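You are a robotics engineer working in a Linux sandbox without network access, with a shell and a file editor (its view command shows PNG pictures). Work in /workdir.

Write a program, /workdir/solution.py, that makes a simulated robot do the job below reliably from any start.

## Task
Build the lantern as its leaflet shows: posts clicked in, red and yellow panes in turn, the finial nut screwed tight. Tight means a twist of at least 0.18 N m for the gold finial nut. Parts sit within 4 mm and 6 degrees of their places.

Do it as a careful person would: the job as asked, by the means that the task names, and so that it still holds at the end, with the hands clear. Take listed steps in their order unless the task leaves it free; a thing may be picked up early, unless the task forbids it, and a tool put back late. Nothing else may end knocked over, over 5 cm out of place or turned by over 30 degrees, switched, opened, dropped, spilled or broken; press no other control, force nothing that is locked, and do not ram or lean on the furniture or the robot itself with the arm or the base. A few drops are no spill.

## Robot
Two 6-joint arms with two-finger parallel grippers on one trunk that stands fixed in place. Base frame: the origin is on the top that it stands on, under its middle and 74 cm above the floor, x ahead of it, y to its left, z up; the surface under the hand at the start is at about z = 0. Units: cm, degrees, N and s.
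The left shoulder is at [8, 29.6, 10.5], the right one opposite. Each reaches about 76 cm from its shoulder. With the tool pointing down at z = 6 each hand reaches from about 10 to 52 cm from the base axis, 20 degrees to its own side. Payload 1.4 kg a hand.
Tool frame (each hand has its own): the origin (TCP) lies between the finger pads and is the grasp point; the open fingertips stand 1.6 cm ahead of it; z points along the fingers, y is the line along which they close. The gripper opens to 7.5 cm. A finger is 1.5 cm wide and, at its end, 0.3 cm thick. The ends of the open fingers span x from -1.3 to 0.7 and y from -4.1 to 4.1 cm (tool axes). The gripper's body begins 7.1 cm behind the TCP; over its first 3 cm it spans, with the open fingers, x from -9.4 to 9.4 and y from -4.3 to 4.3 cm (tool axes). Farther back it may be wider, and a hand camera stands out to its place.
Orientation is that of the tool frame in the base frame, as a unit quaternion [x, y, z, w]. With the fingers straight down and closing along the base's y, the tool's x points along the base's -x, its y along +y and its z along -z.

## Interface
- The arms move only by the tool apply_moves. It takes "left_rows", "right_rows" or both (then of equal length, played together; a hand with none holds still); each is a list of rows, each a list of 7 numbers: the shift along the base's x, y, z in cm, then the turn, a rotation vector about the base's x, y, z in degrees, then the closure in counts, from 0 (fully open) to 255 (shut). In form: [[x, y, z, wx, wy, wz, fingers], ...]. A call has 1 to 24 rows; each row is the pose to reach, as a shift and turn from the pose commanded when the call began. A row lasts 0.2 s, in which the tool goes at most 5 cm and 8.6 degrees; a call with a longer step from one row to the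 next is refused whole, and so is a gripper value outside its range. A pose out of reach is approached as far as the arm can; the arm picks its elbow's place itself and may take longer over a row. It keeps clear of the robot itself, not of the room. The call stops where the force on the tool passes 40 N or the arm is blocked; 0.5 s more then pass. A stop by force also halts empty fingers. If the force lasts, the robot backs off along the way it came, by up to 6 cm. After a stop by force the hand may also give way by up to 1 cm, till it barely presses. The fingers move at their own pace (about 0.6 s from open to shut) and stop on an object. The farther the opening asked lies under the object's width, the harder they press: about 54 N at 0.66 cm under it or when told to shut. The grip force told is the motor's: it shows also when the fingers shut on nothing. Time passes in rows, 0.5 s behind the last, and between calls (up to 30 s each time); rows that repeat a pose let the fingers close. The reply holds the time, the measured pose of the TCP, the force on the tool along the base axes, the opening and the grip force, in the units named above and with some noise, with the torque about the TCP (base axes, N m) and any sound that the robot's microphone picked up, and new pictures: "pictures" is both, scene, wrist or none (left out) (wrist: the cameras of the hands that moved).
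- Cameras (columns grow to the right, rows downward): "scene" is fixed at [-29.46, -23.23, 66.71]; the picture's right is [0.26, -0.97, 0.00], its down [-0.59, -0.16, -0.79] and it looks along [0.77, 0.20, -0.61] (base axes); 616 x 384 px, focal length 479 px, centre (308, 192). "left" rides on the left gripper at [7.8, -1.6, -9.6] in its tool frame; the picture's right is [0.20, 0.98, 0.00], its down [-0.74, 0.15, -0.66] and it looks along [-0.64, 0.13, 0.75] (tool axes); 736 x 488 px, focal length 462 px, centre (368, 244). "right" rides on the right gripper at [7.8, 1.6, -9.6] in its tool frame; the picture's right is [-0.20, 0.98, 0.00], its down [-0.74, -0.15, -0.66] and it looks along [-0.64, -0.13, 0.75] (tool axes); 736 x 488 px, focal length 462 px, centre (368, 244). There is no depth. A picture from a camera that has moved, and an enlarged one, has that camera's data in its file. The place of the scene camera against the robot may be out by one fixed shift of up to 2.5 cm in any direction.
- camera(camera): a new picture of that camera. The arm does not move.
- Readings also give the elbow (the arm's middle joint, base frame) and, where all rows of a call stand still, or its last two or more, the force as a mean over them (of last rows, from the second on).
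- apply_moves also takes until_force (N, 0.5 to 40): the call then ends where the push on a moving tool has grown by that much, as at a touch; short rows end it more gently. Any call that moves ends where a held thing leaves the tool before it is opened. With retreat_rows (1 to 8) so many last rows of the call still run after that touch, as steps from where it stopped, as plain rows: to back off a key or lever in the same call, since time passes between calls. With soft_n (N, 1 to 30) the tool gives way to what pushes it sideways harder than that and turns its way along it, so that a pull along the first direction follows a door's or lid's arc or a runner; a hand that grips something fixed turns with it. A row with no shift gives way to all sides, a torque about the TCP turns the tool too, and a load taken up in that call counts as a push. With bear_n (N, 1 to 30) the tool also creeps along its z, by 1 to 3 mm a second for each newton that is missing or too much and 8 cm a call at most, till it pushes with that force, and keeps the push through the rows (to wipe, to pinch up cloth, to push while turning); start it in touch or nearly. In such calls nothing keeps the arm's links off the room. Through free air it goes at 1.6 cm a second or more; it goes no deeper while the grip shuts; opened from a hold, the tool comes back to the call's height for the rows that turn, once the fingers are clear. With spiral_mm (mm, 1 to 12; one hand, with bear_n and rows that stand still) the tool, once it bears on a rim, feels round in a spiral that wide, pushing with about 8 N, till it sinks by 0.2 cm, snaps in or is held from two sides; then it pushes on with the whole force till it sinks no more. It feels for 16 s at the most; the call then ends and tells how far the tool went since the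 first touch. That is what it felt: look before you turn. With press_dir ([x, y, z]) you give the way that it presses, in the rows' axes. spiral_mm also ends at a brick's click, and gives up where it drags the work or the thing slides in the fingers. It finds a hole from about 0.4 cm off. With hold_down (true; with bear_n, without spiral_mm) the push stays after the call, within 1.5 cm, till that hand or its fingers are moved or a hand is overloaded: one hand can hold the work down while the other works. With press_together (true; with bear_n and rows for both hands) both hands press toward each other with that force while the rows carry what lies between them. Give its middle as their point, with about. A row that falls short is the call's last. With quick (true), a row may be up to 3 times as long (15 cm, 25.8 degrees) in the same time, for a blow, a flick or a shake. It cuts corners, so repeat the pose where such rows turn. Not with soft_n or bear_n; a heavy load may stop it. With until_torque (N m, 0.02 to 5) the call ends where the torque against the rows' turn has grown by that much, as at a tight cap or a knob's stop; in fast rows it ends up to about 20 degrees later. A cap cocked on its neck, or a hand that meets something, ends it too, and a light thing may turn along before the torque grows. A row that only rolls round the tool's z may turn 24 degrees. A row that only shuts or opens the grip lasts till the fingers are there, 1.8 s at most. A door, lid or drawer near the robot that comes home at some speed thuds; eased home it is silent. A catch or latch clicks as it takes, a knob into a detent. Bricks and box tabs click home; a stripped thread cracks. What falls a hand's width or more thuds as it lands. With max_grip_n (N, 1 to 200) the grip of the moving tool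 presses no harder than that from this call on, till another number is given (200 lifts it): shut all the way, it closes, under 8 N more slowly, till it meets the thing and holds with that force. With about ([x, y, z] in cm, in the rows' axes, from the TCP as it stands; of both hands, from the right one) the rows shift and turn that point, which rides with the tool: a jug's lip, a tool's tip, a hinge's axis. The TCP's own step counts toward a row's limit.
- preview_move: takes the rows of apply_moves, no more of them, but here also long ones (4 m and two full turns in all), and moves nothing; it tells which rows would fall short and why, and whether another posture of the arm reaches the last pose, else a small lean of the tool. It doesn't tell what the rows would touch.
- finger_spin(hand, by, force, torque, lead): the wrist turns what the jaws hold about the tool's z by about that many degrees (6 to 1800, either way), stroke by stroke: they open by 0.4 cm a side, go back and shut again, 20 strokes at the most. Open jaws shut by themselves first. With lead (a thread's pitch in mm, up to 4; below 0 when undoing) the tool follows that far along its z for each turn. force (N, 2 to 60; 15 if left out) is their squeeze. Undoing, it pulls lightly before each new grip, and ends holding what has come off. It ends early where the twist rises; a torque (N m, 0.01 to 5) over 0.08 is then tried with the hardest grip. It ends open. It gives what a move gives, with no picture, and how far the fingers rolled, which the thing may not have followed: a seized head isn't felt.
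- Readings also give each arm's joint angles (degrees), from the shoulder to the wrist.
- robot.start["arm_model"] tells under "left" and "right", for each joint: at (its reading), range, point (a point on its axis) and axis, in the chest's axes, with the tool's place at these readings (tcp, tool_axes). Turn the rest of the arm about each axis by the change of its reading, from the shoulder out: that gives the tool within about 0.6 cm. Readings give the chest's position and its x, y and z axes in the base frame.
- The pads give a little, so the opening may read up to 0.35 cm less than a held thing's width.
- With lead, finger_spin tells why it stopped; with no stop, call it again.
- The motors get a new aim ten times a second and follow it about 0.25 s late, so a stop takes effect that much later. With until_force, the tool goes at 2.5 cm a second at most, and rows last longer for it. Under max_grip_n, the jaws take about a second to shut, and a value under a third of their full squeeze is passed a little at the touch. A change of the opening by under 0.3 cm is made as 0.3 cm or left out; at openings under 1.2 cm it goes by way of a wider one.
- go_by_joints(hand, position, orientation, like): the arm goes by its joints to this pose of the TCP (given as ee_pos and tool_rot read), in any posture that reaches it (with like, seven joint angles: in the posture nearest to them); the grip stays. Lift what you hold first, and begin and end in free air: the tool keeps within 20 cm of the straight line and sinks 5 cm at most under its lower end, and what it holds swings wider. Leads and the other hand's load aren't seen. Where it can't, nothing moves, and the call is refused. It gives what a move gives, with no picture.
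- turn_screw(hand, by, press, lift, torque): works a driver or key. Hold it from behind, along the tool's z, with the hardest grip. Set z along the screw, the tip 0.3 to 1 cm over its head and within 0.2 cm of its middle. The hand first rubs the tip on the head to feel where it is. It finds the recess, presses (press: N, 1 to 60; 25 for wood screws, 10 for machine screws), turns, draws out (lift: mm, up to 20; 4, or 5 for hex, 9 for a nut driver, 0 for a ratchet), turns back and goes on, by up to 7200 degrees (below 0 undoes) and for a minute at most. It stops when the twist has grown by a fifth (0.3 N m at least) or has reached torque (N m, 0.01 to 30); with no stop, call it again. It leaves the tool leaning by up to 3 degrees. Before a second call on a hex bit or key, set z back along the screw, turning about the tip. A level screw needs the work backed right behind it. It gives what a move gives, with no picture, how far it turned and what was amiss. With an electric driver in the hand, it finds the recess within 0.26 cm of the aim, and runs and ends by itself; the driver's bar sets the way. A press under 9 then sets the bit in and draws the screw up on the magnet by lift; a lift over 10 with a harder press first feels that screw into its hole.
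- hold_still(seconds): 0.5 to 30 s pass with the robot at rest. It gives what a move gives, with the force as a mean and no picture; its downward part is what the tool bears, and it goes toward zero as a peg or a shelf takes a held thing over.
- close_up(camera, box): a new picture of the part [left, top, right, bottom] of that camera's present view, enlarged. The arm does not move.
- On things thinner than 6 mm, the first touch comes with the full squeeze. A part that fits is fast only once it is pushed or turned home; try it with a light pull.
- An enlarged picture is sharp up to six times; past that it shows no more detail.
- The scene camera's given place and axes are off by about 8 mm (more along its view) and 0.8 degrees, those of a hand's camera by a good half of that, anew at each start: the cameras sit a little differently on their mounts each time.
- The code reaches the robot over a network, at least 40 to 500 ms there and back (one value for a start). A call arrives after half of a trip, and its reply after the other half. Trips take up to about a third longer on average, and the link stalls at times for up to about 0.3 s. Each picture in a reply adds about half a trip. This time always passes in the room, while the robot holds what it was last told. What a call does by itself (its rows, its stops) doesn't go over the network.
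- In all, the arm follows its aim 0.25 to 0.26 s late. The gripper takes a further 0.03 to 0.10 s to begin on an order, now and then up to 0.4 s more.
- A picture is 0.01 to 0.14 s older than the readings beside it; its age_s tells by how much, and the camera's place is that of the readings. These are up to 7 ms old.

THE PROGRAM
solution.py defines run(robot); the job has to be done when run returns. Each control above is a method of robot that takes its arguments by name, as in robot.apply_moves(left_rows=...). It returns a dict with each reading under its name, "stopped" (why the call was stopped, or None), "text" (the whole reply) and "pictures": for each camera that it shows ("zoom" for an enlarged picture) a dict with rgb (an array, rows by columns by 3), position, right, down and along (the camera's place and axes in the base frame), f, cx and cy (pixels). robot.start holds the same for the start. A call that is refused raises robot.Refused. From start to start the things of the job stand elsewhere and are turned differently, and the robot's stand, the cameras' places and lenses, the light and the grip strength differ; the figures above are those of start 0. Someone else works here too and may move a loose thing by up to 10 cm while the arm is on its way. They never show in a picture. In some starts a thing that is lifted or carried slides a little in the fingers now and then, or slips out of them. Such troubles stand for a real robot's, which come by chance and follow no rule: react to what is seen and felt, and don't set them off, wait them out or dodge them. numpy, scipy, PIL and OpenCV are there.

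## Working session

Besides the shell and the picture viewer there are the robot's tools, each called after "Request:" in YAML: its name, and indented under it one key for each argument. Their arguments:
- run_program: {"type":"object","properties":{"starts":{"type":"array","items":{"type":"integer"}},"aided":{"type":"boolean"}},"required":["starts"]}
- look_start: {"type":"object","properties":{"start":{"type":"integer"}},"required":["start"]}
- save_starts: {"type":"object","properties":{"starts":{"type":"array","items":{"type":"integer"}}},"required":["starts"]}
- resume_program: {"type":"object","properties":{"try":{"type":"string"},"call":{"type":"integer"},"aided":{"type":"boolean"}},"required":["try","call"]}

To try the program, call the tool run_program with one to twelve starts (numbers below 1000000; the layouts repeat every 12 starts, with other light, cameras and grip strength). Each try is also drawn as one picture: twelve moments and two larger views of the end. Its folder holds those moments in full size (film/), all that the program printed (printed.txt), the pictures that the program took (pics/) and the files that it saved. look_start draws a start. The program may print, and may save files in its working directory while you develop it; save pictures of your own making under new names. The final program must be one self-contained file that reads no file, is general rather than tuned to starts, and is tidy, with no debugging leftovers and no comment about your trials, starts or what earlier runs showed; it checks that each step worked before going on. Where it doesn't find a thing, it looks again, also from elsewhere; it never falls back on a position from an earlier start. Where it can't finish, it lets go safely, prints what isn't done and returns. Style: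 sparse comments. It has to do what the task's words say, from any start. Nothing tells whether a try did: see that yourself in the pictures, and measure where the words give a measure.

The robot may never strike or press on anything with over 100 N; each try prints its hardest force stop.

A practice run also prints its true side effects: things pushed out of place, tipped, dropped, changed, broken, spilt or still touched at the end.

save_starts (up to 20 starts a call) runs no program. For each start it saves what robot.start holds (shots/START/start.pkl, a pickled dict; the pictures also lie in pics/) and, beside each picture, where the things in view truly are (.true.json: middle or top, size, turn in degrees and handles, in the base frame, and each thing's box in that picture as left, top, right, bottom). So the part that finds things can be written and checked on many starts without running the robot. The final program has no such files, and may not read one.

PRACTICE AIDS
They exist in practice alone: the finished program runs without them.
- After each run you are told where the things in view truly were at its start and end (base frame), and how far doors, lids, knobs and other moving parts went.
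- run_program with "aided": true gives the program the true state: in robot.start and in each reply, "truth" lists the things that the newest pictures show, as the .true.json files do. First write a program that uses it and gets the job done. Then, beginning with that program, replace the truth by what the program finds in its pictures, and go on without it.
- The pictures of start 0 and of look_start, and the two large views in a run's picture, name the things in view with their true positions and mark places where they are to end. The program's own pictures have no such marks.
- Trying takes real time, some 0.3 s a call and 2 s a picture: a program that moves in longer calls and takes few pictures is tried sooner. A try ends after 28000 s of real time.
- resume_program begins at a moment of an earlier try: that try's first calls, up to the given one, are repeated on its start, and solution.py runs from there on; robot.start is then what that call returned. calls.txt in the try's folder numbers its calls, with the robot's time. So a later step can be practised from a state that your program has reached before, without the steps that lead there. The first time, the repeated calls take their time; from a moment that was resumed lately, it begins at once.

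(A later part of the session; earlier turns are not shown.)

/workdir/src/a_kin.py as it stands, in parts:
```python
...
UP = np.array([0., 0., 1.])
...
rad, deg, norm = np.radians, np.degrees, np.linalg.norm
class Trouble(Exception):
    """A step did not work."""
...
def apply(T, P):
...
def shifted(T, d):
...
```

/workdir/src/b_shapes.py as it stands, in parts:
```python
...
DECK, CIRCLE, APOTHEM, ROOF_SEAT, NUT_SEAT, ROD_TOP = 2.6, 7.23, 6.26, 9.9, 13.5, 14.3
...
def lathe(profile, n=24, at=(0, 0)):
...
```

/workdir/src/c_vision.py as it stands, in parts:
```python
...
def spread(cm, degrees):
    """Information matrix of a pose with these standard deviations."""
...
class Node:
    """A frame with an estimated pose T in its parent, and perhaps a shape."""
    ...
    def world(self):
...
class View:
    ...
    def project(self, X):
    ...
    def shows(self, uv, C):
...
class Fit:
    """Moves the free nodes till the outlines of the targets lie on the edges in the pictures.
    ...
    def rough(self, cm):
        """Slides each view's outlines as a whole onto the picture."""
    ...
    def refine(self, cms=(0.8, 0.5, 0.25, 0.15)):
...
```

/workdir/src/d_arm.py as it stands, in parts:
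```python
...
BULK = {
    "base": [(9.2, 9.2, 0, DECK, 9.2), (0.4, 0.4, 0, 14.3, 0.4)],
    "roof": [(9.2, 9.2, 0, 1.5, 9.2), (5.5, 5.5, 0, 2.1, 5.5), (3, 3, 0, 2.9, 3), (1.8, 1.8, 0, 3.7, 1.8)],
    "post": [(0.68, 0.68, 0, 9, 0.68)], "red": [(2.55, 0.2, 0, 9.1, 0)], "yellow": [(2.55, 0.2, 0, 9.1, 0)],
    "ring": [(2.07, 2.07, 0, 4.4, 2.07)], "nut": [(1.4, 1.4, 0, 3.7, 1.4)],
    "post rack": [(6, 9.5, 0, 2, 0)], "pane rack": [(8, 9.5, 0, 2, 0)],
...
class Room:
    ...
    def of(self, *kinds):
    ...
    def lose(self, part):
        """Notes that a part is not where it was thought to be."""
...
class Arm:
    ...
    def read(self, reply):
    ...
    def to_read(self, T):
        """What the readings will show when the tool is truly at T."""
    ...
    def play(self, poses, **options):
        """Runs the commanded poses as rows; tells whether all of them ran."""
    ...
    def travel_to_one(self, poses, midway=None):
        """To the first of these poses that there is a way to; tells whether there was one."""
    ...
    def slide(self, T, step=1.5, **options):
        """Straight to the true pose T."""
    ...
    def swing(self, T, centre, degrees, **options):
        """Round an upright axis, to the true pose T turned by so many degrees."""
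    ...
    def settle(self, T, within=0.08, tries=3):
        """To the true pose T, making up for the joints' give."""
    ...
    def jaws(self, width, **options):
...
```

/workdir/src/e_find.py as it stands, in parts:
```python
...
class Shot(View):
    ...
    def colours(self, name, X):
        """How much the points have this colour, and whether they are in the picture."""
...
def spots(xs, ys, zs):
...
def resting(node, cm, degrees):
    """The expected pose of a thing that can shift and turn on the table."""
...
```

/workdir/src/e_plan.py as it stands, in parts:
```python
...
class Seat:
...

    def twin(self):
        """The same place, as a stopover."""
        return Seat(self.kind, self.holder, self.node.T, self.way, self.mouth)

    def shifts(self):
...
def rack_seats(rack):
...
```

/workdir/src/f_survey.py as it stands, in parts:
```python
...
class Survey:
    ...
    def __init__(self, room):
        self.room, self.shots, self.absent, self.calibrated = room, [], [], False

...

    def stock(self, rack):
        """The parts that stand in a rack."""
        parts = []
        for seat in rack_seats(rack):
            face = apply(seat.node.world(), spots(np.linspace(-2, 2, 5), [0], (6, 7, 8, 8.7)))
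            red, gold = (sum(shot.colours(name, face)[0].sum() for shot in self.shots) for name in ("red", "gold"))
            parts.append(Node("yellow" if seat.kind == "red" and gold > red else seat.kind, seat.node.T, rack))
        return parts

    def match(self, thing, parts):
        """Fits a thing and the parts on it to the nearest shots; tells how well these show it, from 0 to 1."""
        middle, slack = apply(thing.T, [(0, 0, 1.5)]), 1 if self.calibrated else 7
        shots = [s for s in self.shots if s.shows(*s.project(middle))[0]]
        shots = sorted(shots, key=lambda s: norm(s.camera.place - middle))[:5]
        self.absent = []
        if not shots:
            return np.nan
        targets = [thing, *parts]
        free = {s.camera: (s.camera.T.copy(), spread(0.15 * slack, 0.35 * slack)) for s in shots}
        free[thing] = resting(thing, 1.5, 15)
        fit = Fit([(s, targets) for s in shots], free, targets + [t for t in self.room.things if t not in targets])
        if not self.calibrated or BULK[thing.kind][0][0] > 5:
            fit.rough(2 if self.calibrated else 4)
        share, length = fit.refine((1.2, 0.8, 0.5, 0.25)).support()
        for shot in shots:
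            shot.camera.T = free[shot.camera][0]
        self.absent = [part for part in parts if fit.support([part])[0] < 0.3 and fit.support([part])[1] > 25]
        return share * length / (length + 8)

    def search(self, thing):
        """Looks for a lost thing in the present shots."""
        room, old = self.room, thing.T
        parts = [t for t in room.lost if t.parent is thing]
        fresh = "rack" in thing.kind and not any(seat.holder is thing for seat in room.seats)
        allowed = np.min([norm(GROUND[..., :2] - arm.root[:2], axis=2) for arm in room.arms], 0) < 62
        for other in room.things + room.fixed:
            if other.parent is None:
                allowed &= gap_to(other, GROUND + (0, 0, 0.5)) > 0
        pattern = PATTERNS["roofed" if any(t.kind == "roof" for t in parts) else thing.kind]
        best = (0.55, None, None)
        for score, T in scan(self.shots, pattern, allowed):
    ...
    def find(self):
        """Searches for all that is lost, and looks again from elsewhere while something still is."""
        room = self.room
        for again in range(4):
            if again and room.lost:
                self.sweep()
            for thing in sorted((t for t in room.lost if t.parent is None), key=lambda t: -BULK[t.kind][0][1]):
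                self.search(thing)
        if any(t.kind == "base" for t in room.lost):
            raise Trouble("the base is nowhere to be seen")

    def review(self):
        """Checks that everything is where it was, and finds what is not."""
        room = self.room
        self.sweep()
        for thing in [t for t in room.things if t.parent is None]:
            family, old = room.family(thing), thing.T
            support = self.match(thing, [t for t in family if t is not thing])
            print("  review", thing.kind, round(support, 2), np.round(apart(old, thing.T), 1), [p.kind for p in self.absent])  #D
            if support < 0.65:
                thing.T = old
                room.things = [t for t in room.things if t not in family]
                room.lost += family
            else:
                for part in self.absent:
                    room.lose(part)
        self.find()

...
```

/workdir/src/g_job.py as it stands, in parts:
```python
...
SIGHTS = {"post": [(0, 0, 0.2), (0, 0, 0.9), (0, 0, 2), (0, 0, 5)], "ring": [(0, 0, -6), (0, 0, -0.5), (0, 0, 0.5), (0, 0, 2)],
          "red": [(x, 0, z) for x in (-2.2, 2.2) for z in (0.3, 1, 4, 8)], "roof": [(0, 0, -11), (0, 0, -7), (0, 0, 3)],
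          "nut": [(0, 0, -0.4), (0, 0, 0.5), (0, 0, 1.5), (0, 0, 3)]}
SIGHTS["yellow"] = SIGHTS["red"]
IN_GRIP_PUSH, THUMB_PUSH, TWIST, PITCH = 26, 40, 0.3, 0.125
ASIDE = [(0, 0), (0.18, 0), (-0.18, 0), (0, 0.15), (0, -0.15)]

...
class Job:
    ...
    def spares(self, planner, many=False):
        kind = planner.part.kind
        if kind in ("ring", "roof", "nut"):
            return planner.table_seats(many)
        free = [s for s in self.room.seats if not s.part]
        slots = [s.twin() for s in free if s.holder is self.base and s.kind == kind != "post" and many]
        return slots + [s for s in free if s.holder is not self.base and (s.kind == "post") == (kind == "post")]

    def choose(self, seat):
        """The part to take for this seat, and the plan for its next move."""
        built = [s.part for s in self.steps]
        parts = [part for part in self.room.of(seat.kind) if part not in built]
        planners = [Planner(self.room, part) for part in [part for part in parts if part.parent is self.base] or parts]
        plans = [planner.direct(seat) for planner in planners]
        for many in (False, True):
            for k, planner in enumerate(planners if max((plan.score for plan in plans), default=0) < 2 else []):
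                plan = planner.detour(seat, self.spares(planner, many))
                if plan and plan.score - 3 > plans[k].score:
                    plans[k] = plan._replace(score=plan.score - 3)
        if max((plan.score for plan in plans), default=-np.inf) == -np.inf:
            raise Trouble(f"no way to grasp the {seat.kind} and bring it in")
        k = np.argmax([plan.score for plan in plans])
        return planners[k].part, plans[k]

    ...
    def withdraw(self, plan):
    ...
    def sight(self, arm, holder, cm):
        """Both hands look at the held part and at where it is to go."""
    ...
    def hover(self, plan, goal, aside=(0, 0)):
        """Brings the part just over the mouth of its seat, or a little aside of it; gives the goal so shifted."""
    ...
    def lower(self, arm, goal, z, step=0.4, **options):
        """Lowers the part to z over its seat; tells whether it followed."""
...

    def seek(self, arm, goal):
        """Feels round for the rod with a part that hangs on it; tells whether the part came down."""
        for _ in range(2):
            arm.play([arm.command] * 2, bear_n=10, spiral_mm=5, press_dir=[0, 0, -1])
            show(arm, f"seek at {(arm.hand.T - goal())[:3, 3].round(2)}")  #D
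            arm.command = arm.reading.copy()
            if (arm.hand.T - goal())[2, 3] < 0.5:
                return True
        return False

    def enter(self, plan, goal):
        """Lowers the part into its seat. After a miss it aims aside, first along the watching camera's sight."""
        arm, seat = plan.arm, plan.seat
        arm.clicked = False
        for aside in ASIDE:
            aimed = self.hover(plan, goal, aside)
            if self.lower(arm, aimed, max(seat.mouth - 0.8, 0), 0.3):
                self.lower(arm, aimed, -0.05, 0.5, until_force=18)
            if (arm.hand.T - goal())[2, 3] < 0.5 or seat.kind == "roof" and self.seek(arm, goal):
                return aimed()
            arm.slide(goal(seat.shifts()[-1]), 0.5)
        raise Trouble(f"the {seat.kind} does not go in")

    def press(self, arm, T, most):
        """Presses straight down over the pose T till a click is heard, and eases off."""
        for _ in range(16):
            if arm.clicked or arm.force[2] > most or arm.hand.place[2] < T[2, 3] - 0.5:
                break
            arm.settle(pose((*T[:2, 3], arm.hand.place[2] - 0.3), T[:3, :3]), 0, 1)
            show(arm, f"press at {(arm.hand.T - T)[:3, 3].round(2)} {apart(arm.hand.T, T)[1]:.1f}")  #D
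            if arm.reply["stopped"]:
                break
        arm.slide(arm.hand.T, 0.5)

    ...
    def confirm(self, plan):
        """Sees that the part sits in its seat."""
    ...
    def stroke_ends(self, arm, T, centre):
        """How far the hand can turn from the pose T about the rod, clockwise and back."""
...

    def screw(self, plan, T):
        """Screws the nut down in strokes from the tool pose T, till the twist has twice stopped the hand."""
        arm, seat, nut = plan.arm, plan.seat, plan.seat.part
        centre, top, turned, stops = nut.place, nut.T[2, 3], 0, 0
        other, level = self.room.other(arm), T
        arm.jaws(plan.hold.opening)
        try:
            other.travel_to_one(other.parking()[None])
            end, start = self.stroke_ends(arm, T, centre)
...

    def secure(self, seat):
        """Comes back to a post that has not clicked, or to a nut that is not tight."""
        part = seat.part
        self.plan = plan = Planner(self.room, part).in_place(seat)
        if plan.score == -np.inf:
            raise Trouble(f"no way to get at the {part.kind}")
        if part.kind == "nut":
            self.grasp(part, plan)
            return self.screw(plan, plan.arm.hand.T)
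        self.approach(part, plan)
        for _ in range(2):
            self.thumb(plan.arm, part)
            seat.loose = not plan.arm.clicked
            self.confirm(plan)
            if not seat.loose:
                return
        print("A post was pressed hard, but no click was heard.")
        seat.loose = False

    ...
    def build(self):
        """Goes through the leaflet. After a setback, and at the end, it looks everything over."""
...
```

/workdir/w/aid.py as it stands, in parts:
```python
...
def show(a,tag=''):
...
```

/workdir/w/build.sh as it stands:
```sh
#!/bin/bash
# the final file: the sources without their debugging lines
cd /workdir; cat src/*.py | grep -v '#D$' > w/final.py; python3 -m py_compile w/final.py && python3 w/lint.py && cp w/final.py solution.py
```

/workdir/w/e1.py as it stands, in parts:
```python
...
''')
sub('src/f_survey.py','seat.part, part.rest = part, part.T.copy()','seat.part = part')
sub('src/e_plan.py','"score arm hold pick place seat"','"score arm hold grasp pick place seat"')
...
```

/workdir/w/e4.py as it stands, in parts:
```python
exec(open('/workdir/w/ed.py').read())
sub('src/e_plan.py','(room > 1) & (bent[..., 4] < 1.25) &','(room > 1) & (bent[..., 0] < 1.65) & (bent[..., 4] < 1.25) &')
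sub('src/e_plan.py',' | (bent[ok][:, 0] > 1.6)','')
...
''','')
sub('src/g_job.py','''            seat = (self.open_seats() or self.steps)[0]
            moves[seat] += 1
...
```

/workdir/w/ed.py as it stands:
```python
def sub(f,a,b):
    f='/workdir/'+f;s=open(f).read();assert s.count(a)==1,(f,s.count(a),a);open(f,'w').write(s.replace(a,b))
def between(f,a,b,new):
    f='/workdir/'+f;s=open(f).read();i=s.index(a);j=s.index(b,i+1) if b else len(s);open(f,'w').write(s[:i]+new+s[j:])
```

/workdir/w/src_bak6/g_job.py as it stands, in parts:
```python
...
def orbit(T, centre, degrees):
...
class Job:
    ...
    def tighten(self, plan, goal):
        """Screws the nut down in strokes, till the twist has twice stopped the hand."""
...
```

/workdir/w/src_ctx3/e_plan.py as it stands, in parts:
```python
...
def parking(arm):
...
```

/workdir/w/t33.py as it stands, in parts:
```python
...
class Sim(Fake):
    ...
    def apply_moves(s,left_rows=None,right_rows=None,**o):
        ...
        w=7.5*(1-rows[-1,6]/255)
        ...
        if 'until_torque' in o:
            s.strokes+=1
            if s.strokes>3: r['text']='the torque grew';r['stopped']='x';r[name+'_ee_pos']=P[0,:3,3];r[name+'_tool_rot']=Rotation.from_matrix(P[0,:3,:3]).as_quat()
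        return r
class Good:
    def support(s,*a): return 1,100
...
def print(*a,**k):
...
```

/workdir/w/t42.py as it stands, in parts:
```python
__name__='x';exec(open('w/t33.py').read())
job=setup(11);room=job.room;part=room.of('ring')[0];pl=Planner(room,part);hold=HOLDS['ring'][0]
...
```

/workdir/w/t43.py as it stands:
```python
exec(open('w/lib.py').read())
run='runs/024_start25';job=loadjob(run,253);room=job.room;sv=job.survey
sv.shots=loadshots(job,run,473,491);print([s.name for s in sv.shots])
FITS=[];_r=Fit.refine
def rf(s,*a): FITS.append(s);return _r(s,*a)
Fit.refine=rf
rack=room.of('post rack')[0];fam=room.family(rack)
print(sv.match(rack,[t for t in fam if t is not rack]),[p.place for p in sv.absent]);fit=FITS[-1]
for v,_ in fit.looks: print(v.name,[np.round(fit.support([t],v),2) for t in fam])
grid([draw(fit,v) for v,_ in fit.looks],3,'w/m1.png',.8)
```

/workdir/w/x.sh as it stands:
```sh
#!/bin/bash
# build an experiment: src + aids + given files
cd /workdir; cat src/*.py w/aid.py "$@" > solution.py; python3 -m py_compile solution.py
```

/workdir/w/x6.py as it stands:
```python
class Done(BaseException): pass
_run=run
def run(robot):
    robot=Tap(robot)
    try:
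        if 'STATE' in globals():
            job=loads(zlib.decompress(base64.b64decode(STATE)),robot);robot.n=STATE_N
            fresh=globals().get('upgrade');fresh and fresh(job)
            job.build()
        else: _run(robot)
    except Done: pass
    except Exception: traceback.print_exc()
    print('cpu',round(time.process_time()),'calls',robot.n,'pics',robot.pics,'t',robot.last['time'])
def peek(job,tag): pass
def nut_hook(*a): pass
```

View /workdir/w/m1.png

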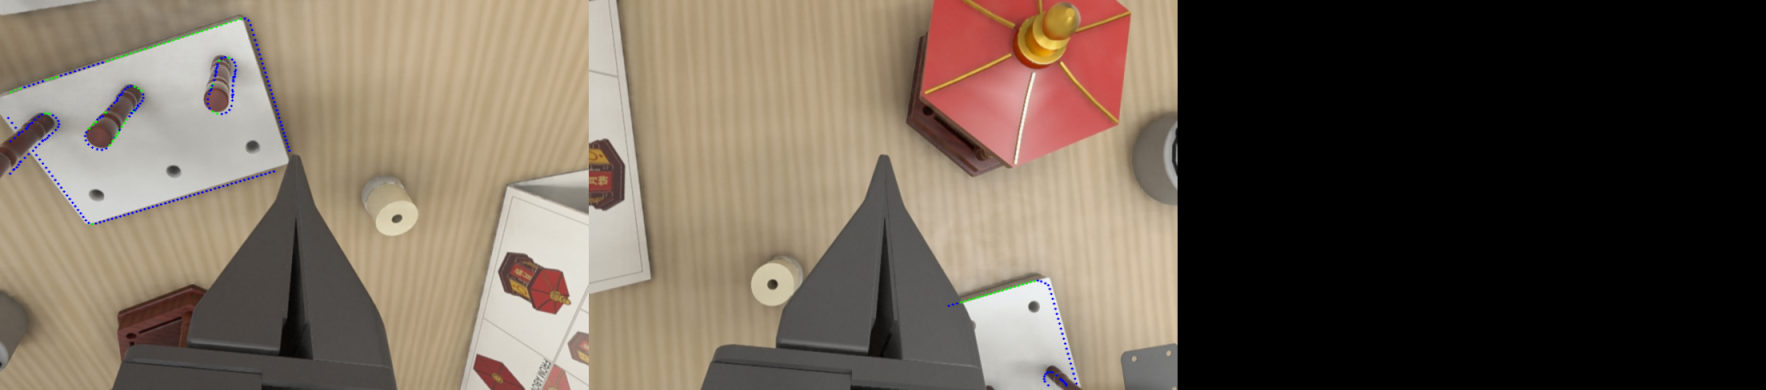

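```bash
cd /workdir; cat > w/e5.py <<'EOF'
exec(open('/workdir/w/ed.py').read())
# survey
sub('src/f_survey.py','self.room, self.shots, self.absent, self.calibrated = room, [], [], False','self.room, self.shots, self.shown, self.calibrated = room, [], {}, False')
between('src/f_survey.py','    def stock(','    def search(','''    def stock(self, rack):
        """The parts that stand in a rack; of the panes, the three least red ones are yellow."""
        seats, redness = rack_seats(rack), []
        for seat in seats:
            face = apply(seat.node.world(), spots(np.linspace(-2, 2, 5), [0], (6, 7, 8, 8.7)))
            red, gold = (sum(shot.colours(name, face)[0].sum() for shot in self.shots) for name in ("red", "gold"))
            redness.append((red + 1) / (red + gold + 2))
        return [Node("yellow" if seat.kind == "red" and share < np.median(redness) else seat.kind, seat.node.T, rack)
                for seat, share in zip(seats, redness)]

    def match(self, thing, parts):
        """Fits a thing and the parts on it to the nearest shots; tells how well these show it, from 0 to 1."""
        middle, slack = apply(thing.T, [(0, 0, 1.5)]), 1 if self.calibrated else 7
        shots = [s for s in self.shots if s.shows(*s.project(middle))[0]]
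        shots = sorted(shots, key=lambda s: norm(s.camera.place - middle))[:5]
        self.shown = {}
        if not shots:
            return np.nan
        targets = [thing, *parts]
        free = {s.camera: (s.camera.T.copy(), spread(0.15 * slack, 0.35 * slack)) for s in shots}
        free.update({part: (part.T, spread(0.1, 1)) for part in parts})
        fit = Fit([(s, targets) for s in shots], {**free, thing: resting(thing, 1.5, 15)},
                  targets + [t for t in self.room.things if t not in targets])
        if not self.calibrated or BULK[thing.kind][0][0] > 5:
            fit.rough(2 if self.calibrated else 4)
        share, length = fit.refine((1.2, 0.8, 0.5, 0.25)).support()
        for node, (T, _) in free.items():
            node.T = T
        self.shown = {part: fit.support([part])[0] for part in parts if fit.support([part])[1] > 25}
        return share * length / (length + 8)

    def search_seats(self, part):
        """Looks for a lost part in the empty seats."""
        room = self.room
        for seat in room.seats:
            if seat.takes(part) and seat.holder in room.things:
                twin, before = Node(part.kind, seat.node.T, seat.holder), seat.holder.T
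                self.match(seat.holder, [t for t in room.things if t.parent is seat.holder] + [twin])
                seat.holder.T = before
                print("  seat", part.kind, seat.node.place, self.shown.get(twin))  #D
                if self.shown.get(twin, 0) > 0.65:
                    room.lost.remove(part)
                    room.things.append(twin)
                    seat.part, seat.loose = twin, seat.holder.kind == "base" and part.kind in ("post", "nut")
                    return True
        return False

''')
sub('src/f_survey.py','''                self.search(thing)
''','''                if not self.search(thing):
                    self.search_seats(thing)
''')
sub('src/f_survey.py','[p.kind for p in self.absent])  #D','np.round(list(self.shown.values()), 1))  #D')
sub('src/f_survey.py','''                for part in self.absent:
                    room.lose(part)
''','''                for part in [part for part, share in self.shown.items() if share < 0.3]:
                    room.lose(part)
''')
sub('src/e_plan.py','''    def twin(self):''','''    def takes(self, part):
        """Whether the seat is empty and made for such a part; a rack's slots take panes of either colour."""
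        return not self.part and (part.kind == self.kind or part.kind == "yellow" and self.holder.kind == "pane rack")

    def twin(self):''')
between('src/g_job.py','        free = [s for s in self.room.seats if not s.part]','    def choose(','''        free = [seat for seat in self.room.seats if seat.takes(planner.part)]
        slots = [seat.twin() for seat in free if seat.holder is self.base and many and kind != "post"]
        return slots + [seat for seat in free if seat.holder is not self.base]

''')
# roof
sub('src/g_job.py','''"roof": [(0, 0, -11), (0, 0, -7), (0, 0, 3)],
          "nut": [(0, 0, -0.4), (0, 0, 0.5), (0, 0, 1.5), (0, 0, 3)]}''','''"nut": [(0, 0, z) for z in (-0.4, 0.5, 1.5, 3)],
          "roof": [(0, 0, -7), *lathe([(1.5, 10)], 6), *lathe([(-11, 10)], 3)]}''')
between('src/g_job.py','    def seek(','    def press(','''    def seek(self, arm, goal):
        """Feels round for the rod with a part that hangs on it, for as long as the part sinks; tells whether it is down."""
        heights = [np.inf, (arm.hand.T - goal())[2, 3]]
        while 0.5 < heights[-1] < heights[-2] - 0.5:
            arm.play([arm.command] * 2, bear_n=10, spiral_mm=4, press_dir=[0, 0, -1])
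            show(arm, f"seek at {(arm.hand.T - goal())[:3, 3].round(2)}")  #D
            arm.command = arm.reading.copy()
            heights.append((arm.hand.T - goal())[2, 3])
        return heights[-1] < 0.5

    def enter(self, plan, goal):
        """Lowers the part into its seat. After a miss it aims aside, first along the watching camera's sight."""
        arm, seat = plan.arm, plan.seat
        arm.clicked = False
        for aside in ASIDE * (1.7 if seat.kind == "roof" else 1):
            aimed = self.hover(plan, goal, aside)
            if self.lower(arm, aimed, max(seat.mouth - 0.8, 0), 0.3):
                self.lower(arm, aimed, -0.05, 0.5, until_force=18)
            if (arm.hand.T - goal())[2, 3] < 0.5 or seat.kind == "roof" and self.seek(arm, goal):
                return aimed()
            arm.slide(goal(seat.shifts()[-1]), 0.5)
        raise Trouble(f"the {seat.kind} does not go in")

''')
sub('src/g_job.py','ASIDE = [(0, 0), (0.18, 0), (-0.18, 0), (0, 0.15), (0, -0.15)]','ASIDE = np.array([(0, 0), (0.18, 0), (-0.18, 0), (0, 0.15), (0, -0.15)])')
# nut
between('src/g_job.py','    def screw(','    def secure(','''    def tighten(self, arm, T, centre, end, friction):
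        """Turns the nut on in small steps; tells whether its twist, less the joints' friction, came up to TWIST."""
        for degrees in np.arange(arm.turned(T) - 2, end - 5, -2)[:12]:
            arm.play([arm.to_read(orbit(T, centre, degrees))] * 2)
            show(arm, f"tighten {degrees:.0f} {friction:.2f}")  #D
            if arm.torque[2] - friction > TWIST:
                print(f"The nut's twist is {arm.torque[2] - friction:.2f} N m.")
                return True
        return False

    def screw(self, plan, T):
        """Screws the nut tight in strokes from the tool pose T. It bears down a little, so that the base does not turn along."""
        arm, seat, nut = plan.arm, plan.seat, plan.seat.part
        centre, top, turned, friction, tight = nut.place, nut.T[2, 3], 0, [0.1], False
        other, level = self.room.other(arm), T
        arm.jaws(plan.hold.opening)
        try:
            other.travel_to_one(other.parking()[None])
            end, start = self.stroke_ends(arm, T, centre)
            print("  strokes", end, start, centre)  #D
            while not tight:
                if turned > 9 * 360 or start - end < 40:
                    raise Trouble("the nut does not come tight")
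                nut.T[2, 3] = nut.rest[2, 3] = max(top - turned / 360 * PITCH, NUT_SEAT)
                level = shifted(T, (max(nut.T[2, 3], min(top, NUT_SEAT + 0.35)) - top) * UP)
                arm.swing(level, centre, start)
                arm.settle(orbit(level, centre, start), 0.1, 1)
                arm.jaws(0, max_grip_n=plan.hold.grip)
                if not 2.1 < arm.width < 3.1:
                    raise Trouble("the nut is not between the fingers")
                bearing = shifted(level, -0.3 * UP)
                ran = arm.swing(bearing, centre, end, until_torque=0.22)
                show(arm, f"turn {start - arm.turned(T):.0f} {turned:.0f}")  #D
                if ran and arm.torque[2] < np.median(friction) + 0.15:
                    friction.append(arm.torque[2])
                else:
                    tight = self.tighten(arm, bearing, centre, end, np.median(friction))
                    peek(self, "tightened")  #D
                turned += max(start - arm.turned(T), 20)
                arm.jaws(plan.hold.opening)
        finally:
            arm.jaws(plan.hold.opening)
            arm.swing(level, centre, 0)
            self.withdraw(plan)
        nut.T[2, 3] = nut.rest[2, 3] = NUT_SEAT
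        seat.loose = False
        self.confirm(plan)

''')
sub('w/t33.py',"            s.strokes+=1\n","            s.strokes+=1;r[name+'_ft_torque']=[0,0,.5*(s.strokes>3)]\n")
EOF
python3 w/e5.py; sed -i 's/\[p.place for p in sv.absent\]/sv.shown.values()/; s/^grid.*//' w/t43.py; cat >> w/t43.py <<'EOF'
p=[t for t in fam if t is not rack][1];room.lose(p);t0=time.time();print(sv.search_seats(p),time.time()-t0)
p=room.of('yellow')[0];room.lose(p);t0=time.time();print(sv.search_seats(p),time.time()-t0)
print([n.kind for n in sv.stock(room.of('pane rack')[0])])
EOF
python3 w/t43.py;  python3 w/t33.py 4 | grep -v "^POST\|^RED\|^YEL" | tail -12
```

```text
['473', '475', '478', '480', '483', '487', '489', '491']
0.7907747583168393 dict_values([0.8418098133946085, 0.9489460744005073, 0.7644211493285632])
478 [array([  0.74, 129.68]), array([ 0.84, 41.58]), array([ 0.95, 46.33]), array([ 0.91, 29.8 ])]
475 [array([ 0.89, 39.05]), array([0., 0.]), array([0., 0.]), array([ 0.38, 11.4 ])]
  seat post [32.35 16.05  0.79] 0.13915420398534578
  seat post [25.45 14.87  0.8 ] 0.06932815347770631
  seat post [18.55 13.69  0.81] 0.079316021131156
  seat post [24.27 21.77  0.8 ] 0.9499796809470076
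True 0.3996293544769287
  seat yellow [ 42.68 -42.3    0.5 ] 0.7973995999597963
True 0.19979143142700195
['yellow', 'red', 'yellow', 'red', 'yellow', 'red']
  watch 430 11.8 [[ 7. 14. 30.]] [-50. -15. 102.  76. -26. -27.]
  watch 534 13.3 [[43. 10. 31.]] [-37.  -7. 102.  31. -33. 110.]
  watch 532 14.4 [[13.  7. 26.]] [-49.  -9. 109.  30. -46. -27.]
  watch 288 14.1 [[37. 26. 26.]] [-19.   7.  77.  72. -25.  66.]
ROOF  [ 23.4 -10.6   9.9] 12.4 right lean 20.0 20.0
  watch 495 12.6 [[ 7. 15. 33.]] [-53. -15.  91.  79. -21. -21.]
NUT DETOUR [ 46. -10.   0.] 7.0 right lean 41.0 34.0
NUT  [ 23.4 -10.6  14. ] 9.5 right lean 20.0 20.0
  watch 530 12.9 [[25. 15. 24.]] [-24.  23.  83.  82. -64.  14.]
  strokes -65 65 [ 23.4 -10.6  13.8]
The nut's twist is 0.50 N m.
cpu 40 calls 308 t 612
```

```bash
cd /workdir; w/x.sh w/x6.py
```

```text
(no output)
```

Request:
run_program:
  starts: [104,107]

```text
start 104: the program ran to its end; ended at 1437 s after 897 calls; force stops 0; side effects: none; picture: runs/025_start104/film.png
truly, at the start (base frame, cm): lantern base middle [16.1, -10.5, 7.2], turned 90.0 degrees; red lantern pane middle [21.6, -29.4, 5.1], turned -82.0 degrees; yellow lantern pane middle [22.8, -37.9, 5.1], turned -82.0 degrees; red lantern pane middle [30.2, -36.9, 5.1], turned -82.0 degrees; yellow lantern pane middle [29.0, -28.4, 5.1], turned -82.0 degrees; red lantern pane middle [36.5, -27.3, 5.1], turned -82.0 degrees; yellow lantern pane middle [37.6, -35.9, 5.1], turned -82.0 degrees; ring light middle [9.9, 3.2, 2.2], turned -1.0 degrees; lantern roof middle [40.5, -5.7, 1.9], turned 174.0 degrees; lantern post middle [26.1, 22.0, 5.3], turned -78.0 degrees; lantern post middle [27.6, 15.1, 5.3], turned -78.0 degrees; lantern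 post middle [33.0, 23.4, 5.3], turned -78.0 degrees; lantern post middle [34.4, 16.6, 5.3], turned -78.0 degrees; lantern post middle [39.8, 24.9, 5.3], turned -78.0 degrees; lantern post middle [41.3, 18.1, 5.3], turned -78.0 degrees; gold finial nut middle [49.0, 12.4, 1.3], turned -16.0 degrees
truly, at the end (base frame, cm): lantern base middle [16.1, -10.5, 7.2], turned 91.0 degrees; red lantern pane middle [19.2, -5.1, 5.7], turned -29.0 degrees; yellow lantern pane middle [22.8, -37.9, 5.1], turned -82.0 degrees; red lantern pane middle [19.2, -15.9, 5.7], turned 31.0 degrees; yellow lantern pane middle [28.9, -28.3, 5.1], turned -81.0 degrees; red lantern pane middle [9.8, -10.6, 5.7], turned 91.0 degrees; yellow lantern pane middle [37.6, -35.8, 5.1], turned -82.0 degrees; ring light middle [16.0, -10.4, 4.8], turned -70.0 degrees; lantern roof middle [40.5, -5.7, 1.9], turned 174.0 degrees; lantern post middle [9.8, -7.0, 5.9], turned -138.0 degrees; lantern post middle [16.0, -3.3, 5.9], turned -131.0 degrees; lantern post middle [16.1, -17.7, 5.9], turned -149.0 degrees; lantern post middle [22.2, -6.8, 5.9], turned -118.0 degrees; lantern post middle [9.9, -14.2, 5.9], turned 180.0 degrees; lantern post middle [22.3, -14.0, 5.9], turned -130.0 degrees; gold finial nut middle [49.0, 12.4, 1.3], turned -16.0 degrees
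. 0.] F [-2.6 -1.3  2.2] tq [-0.06 -0.24 -0.02] w 0.33 ["stopped in row 2 (right hand): the force on the tool changed by as much as was asked; the commanded pose now lies on the row's line, as far along as the tool got"]
  [837] fix base: 0.90:157/0.98:41 all 0.91:441 | 0.74:71/0.90:48 all 0.86:353 palm(1.2,0.2) palm(0.3,0.1) yellow(4.8,3.1) base(0.4,0.1)
  miss [0.22 2.95] None None
  [841] fix base: 0.92:157/0.98:43 all 0.92:437 | 0.75:72/0.95:42 all 0.87:342 palm(1.4,0.3) palm(0.6,0.1) yellow(0.4,0.1) base(0.5,0.1)
  miss [0.27 0.68] None None
  [845] lower 0.7 at [ 0.07 -0.05  0.91] right lag [ 2.7 -0.8  0.5] F [0.8 3.  6.5] tq [-0.23 -0.28 -0.04] w 0.33 []
  CUT right 846 q [ 39. -22. 127.  77.   3.  65.] tcp [ 14.87 -16.83  10.98] cam [  9.56 -11.92  21.47] elbow [-0.09, -34.9, 35.01] F [-2.2 -0.7  0.1] ["right joints allow a turn about the tool's z of: [50.0, -210.0]", "stopped in row 2 (right hand): the force on the tool changed by as much as was asked; the commanded pose now lies on the row's line, as far along as the tool got"]
  [846] lower -0.1 at [-0.14  0.05  0.75] right lag [0. 0. 0.] F [-2.2 -0.7  0.1] tq [ 0.02 -0.14  0.  ] w 0.33 ["stopped in row 2 (right hand): the force on the tool changed by as much as was asked; the commanded pose now lies on the row's line, as far along as the tool got"]
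Setback: the yellow does not go in
  sweep 502 [0.13 0.25 1.  ]
  review base 0.8 [0.1 0.3] [1.  1.  0.9 0.8 0.7 0.6 1.  0.8 0.6 0.8]
  review pane rack 0.93 [0.1 0.2] [0.9 0.9]
  review post rack 0.92 [0.1 0.1] []
  review roof 0.9 [0.1 0.1] []
  review nut 0.87 [0.2 0. ] []
Giving up: too many setbacks
  watch 574 11.5 [[48.  4. 28.]] [-44.  21.  73.  36. -11.  81.]
  [880] fix pane rack: 1.00:93/0.82:69 all 0.92:162 | 0.96:149/1.00:68 all 0.97:298 palm(1.6,0.3) palm(3.2,0.5) yellow(6.8,4.1) pane rack(0.4,0.3)
  [885] fix pane rack: 1.00:102/0.86:69 all 0.94:171 | 0.98:145/0.99:70 all 0.97:288 palm(0.8,0.1) palm(0.6,0.2) yellow(1.3,0.7) pane rack(0.3,0.1)
  miss [0.16 1.08] None None
  [889] lower 0.7 at [-0.09 -0.01  0.76] right lag [ 0.7 -1.4 -0.6] F [2.7 0.2 0.7] tq [-0.03  0.03  0.  ] w 0.3 []
  [890] lower -0.1 at [-0.04 -0.06 -0.02] right lag [ 0.2 -2.  -0.3] F [0.1 0.2 1.1] tq [-0.04  0.04 -0.02] w 0.3 []
  [894] fix pane rack: 1.00:88 all 1.00:127 | 0.98:145 all 0.99:287 palm(0.1,0.2) palm(0.5,0.1) pane rack(0.1,0.0)
  confirm yellow [ 1.   88.61] 0.14 1.2 None
Not done: yellow, yellow, yellow, roof, nut
cpu 100 calls 897 pics 245 t 1436.9

start 107: the program ran to its end; ended at 1262 s after 750 calls; force stops 0; side effects: lamp pane is still touched; picture: runs/025_start107/film.png
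truly, at the start (base frame, cm): lantern base middle [36.0, -7.0, 7.2], turned -14.0 degrees; red lantern pane middle [52.5, -5.3, 5.1], turned -3.0 degrees; yellow lantern pane middle [61.1, -5.8, 5.1], turned -3.0 degrees; red lantern pane middle [61.5, 1.7, 5.1], turned -3.0 degrees; yellow lantern pane middle [52.9, 2.2, 5.1], turned -3.0 degrees; red lantern pane middle [53.4, 9.7, 5.1], turned -3.0 degrees; yellow lantern pane middle [61.9, 9.2, 5.1], turned -3.0 degrees; ring light middle [3.1, 14.7, 2.2], turned 36.0 degrees; lantern roof middle [34.2, 16.7, 1.9], turned -1.0 degrees; lantern post middle [13.0, 0.5, 5.3], turned 4.0 degrees; lantern post middle [20.0, 0.9, 5.3], turned 4.0 degrees; lantern post middle [12.5, 7.5, 5.3], turned 4.0 degrees; lantern post middle [19.5, 7.9, 5.3], turned 4.0 degrees; lantern post middle [12.0, 14.5, 5.3], turned 4.0 degrees; lantern post middle [19.0, 14.9, 5.3], turned 4.0 degrees; gold finial nut middle [16.2, -10.0, 1.3], turned 152.0 degrees
truly, at the end (base frame, cm): lantern base middle [36.0, -7.0, 7.2], turned -14.0 degrees; red lantern pane middle [40.5, -11.2, 5.7], turned 46.0 degrees; yellow lantern pane middle [61.1, -5.8, 5.1], turned -3.0 degrees; red lantern pane middle [26.6, -29.7, 28.3], turned 1.0 degrees; yellow lantern pane middle [52.9, 2.2, 5.1], turned -3.0 degrees; red lantern pane middle [30.0, -8.8, 5.7], turned -74.0 degrees; yellow lantern pane middle [61.9, 9.2, 5.1], turned -3.0 degrees; ring light middle [36.1, -7.0, 4.8], turned -106.0 degrees; lantern roof middle [34.2, 16.7, 1.9], turned -1.0 degrees; lantern post middle [31.0, -12.2, 5.9], turned -14.0 degrees; lantern post middle [41.0, -1.7, 5.9], turned -24.0 degrees; lantern post middle [34.0, 0.0, 5.9], turned 56.0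 degrees; lantern post middle [29.0, -5.3, 5.9], turned -24.0 degrees; lantern post middle [43.0, -8.7, 5.9], turned -62.0 degrees; lantern post middle [38.0, -13.9, 5.9], turned -43.0 degrees; gold finial nut middle [16.2, -10.0, 1.3], turned 152.0 degrees
 2.33] None None
  [640] fix base: 0.82:88/0.31:25 all 0.86:396 | 0.97:99/0.96:46 all 0.97:221 palm(0.6,0.1) palm(0.6,0.1) red(0.2,0.6) base(0.4,0.0)
  miss [0.2  0.59] None None
  [644] lower 0.7 at [-0.   -0.09  1.  ] right lag [-1.5 -0.6  4. ] F [ 0.1 -0.2  3.8] tq [-0.05  0.15  0.05] w 0.32 []
  [645] lower -0.1 at [ 0.21 -0.15  0.87] right lag [ 0.5 -2.3 13.2] F [-4.8 -1.8 12.1] tq [0.09 0.57 0.18] w 0.34 []
  [648] fix base: 0.83:86/0.94:35 all 0.89:414 | 0.97:99/1.00:23 all 0.93:206 palm(0.6,0.1) palm(0.7,0.1) red(2.6,1.7) base(0.1,0.1)
  miss [0.09 1.46] None None
  [652] lower 0.7 at [0.16 0.01 1.45] right lag [-0.4  0.7  7.6] F [-0.3 -0.4  5.3] tq [-0.05  0.15  0.04] w 0.32 []
  [657] fix base: 0.84:86/0.97:33 all 0.88:405 | 0.96:100/1.00:41 all 0.97:211 palm(1.2,0.2) palm(0.6,0.1) red(0.1,0.3) base(0.6,0.1)
  miss [0.14 0.26] None None
  [661] lower 0.7 at [ 0.05 -0.02  1.07] right lag [-1.3  1.2  2.1] F [0.5 2.1 1.4] tq [0.01 0.09 0.04] w 0.32 []
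  [662] lower -0.1 at [ 0.19 -0.05  0.95] right lag [ 0.6  0.4 12.1] F [-5.6 -1.4 10.4] tq [0.02 0.48 0.09] w 0.32 []
Setback: the red does not go in
  sweep 583 [0.12 0.31 0.56]
  review base 0.85 [0.1 0.1] [0.9 0.7 0.8 0.6 0.8 0.8 0.6 0.9 0.9]
  review pane rack 0.92 [0.  0.1] [0.9 0.9 0.9]
  review post rack 0.86 [0.2 0.1] []
  review roof 0.83 [0.1 0.1] []
  review nut 0.88 [0.2 0.3] []
CHECKPOINT 688 t=1102
Setback: no place to bring the red to
  sweep 549 [0.1  0.3  0.54]
  review base 0.88 [0.1 0.1] [1.  1.  0.9 0.6 0.8 0.9 0.6 0.9 0.9]
  review pane rack 0.97 [0.1 0.1] [1.  1.  0.9]
  review post rack 0.79 [0.1 0. ] []
  review roof 0.93 [0.3 0.1] []
  review nut 0.89 [0.2 0.6] []
CHECKPOINT 710 t=1165
Setback: no place to bring the red to
  sweep 547 [0.15 0.33 0.79]
  review base 0.87 [0.1 0.1] [1.  1.  0.7 0.8 1.  0.9 0.6 1.  0.9]
  review pane rack 0.97 [0.  0.1] [1.  1.  0.9]
  review post rack 0.97 [0.2 0.1] []
  review roof 0.96 [0.2 0.1] []
  review nut 0.86 [0.1 0.2] []
CHECKPOINT 730 t=1216
Setback: no place to bring the red to
  sweep 583 [0.13 0.3  0.5 ]
  review base 0.89 [0.1 0.1] [1.  1.  0.7 0.7 0.7 0.8 0.9 1.  0.9]
  review pane rack 0.94 [0.3 0.1] [0.9 0.9]
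  review post rack 0.79 [0. 0.] []
  review roof 0.95 [0.1 0.2] []
  review nut 0.91 [0.1 0.3] []
Giving up: too many setbacks
Setback: no place to bring the red to
Setback: no place to bring the red to
Setback: no place to bring the red to
Not done: red, yellow, yellow, yellow, roof, nut
cpu 94 calls 750 pics 213 t 1262.1
```

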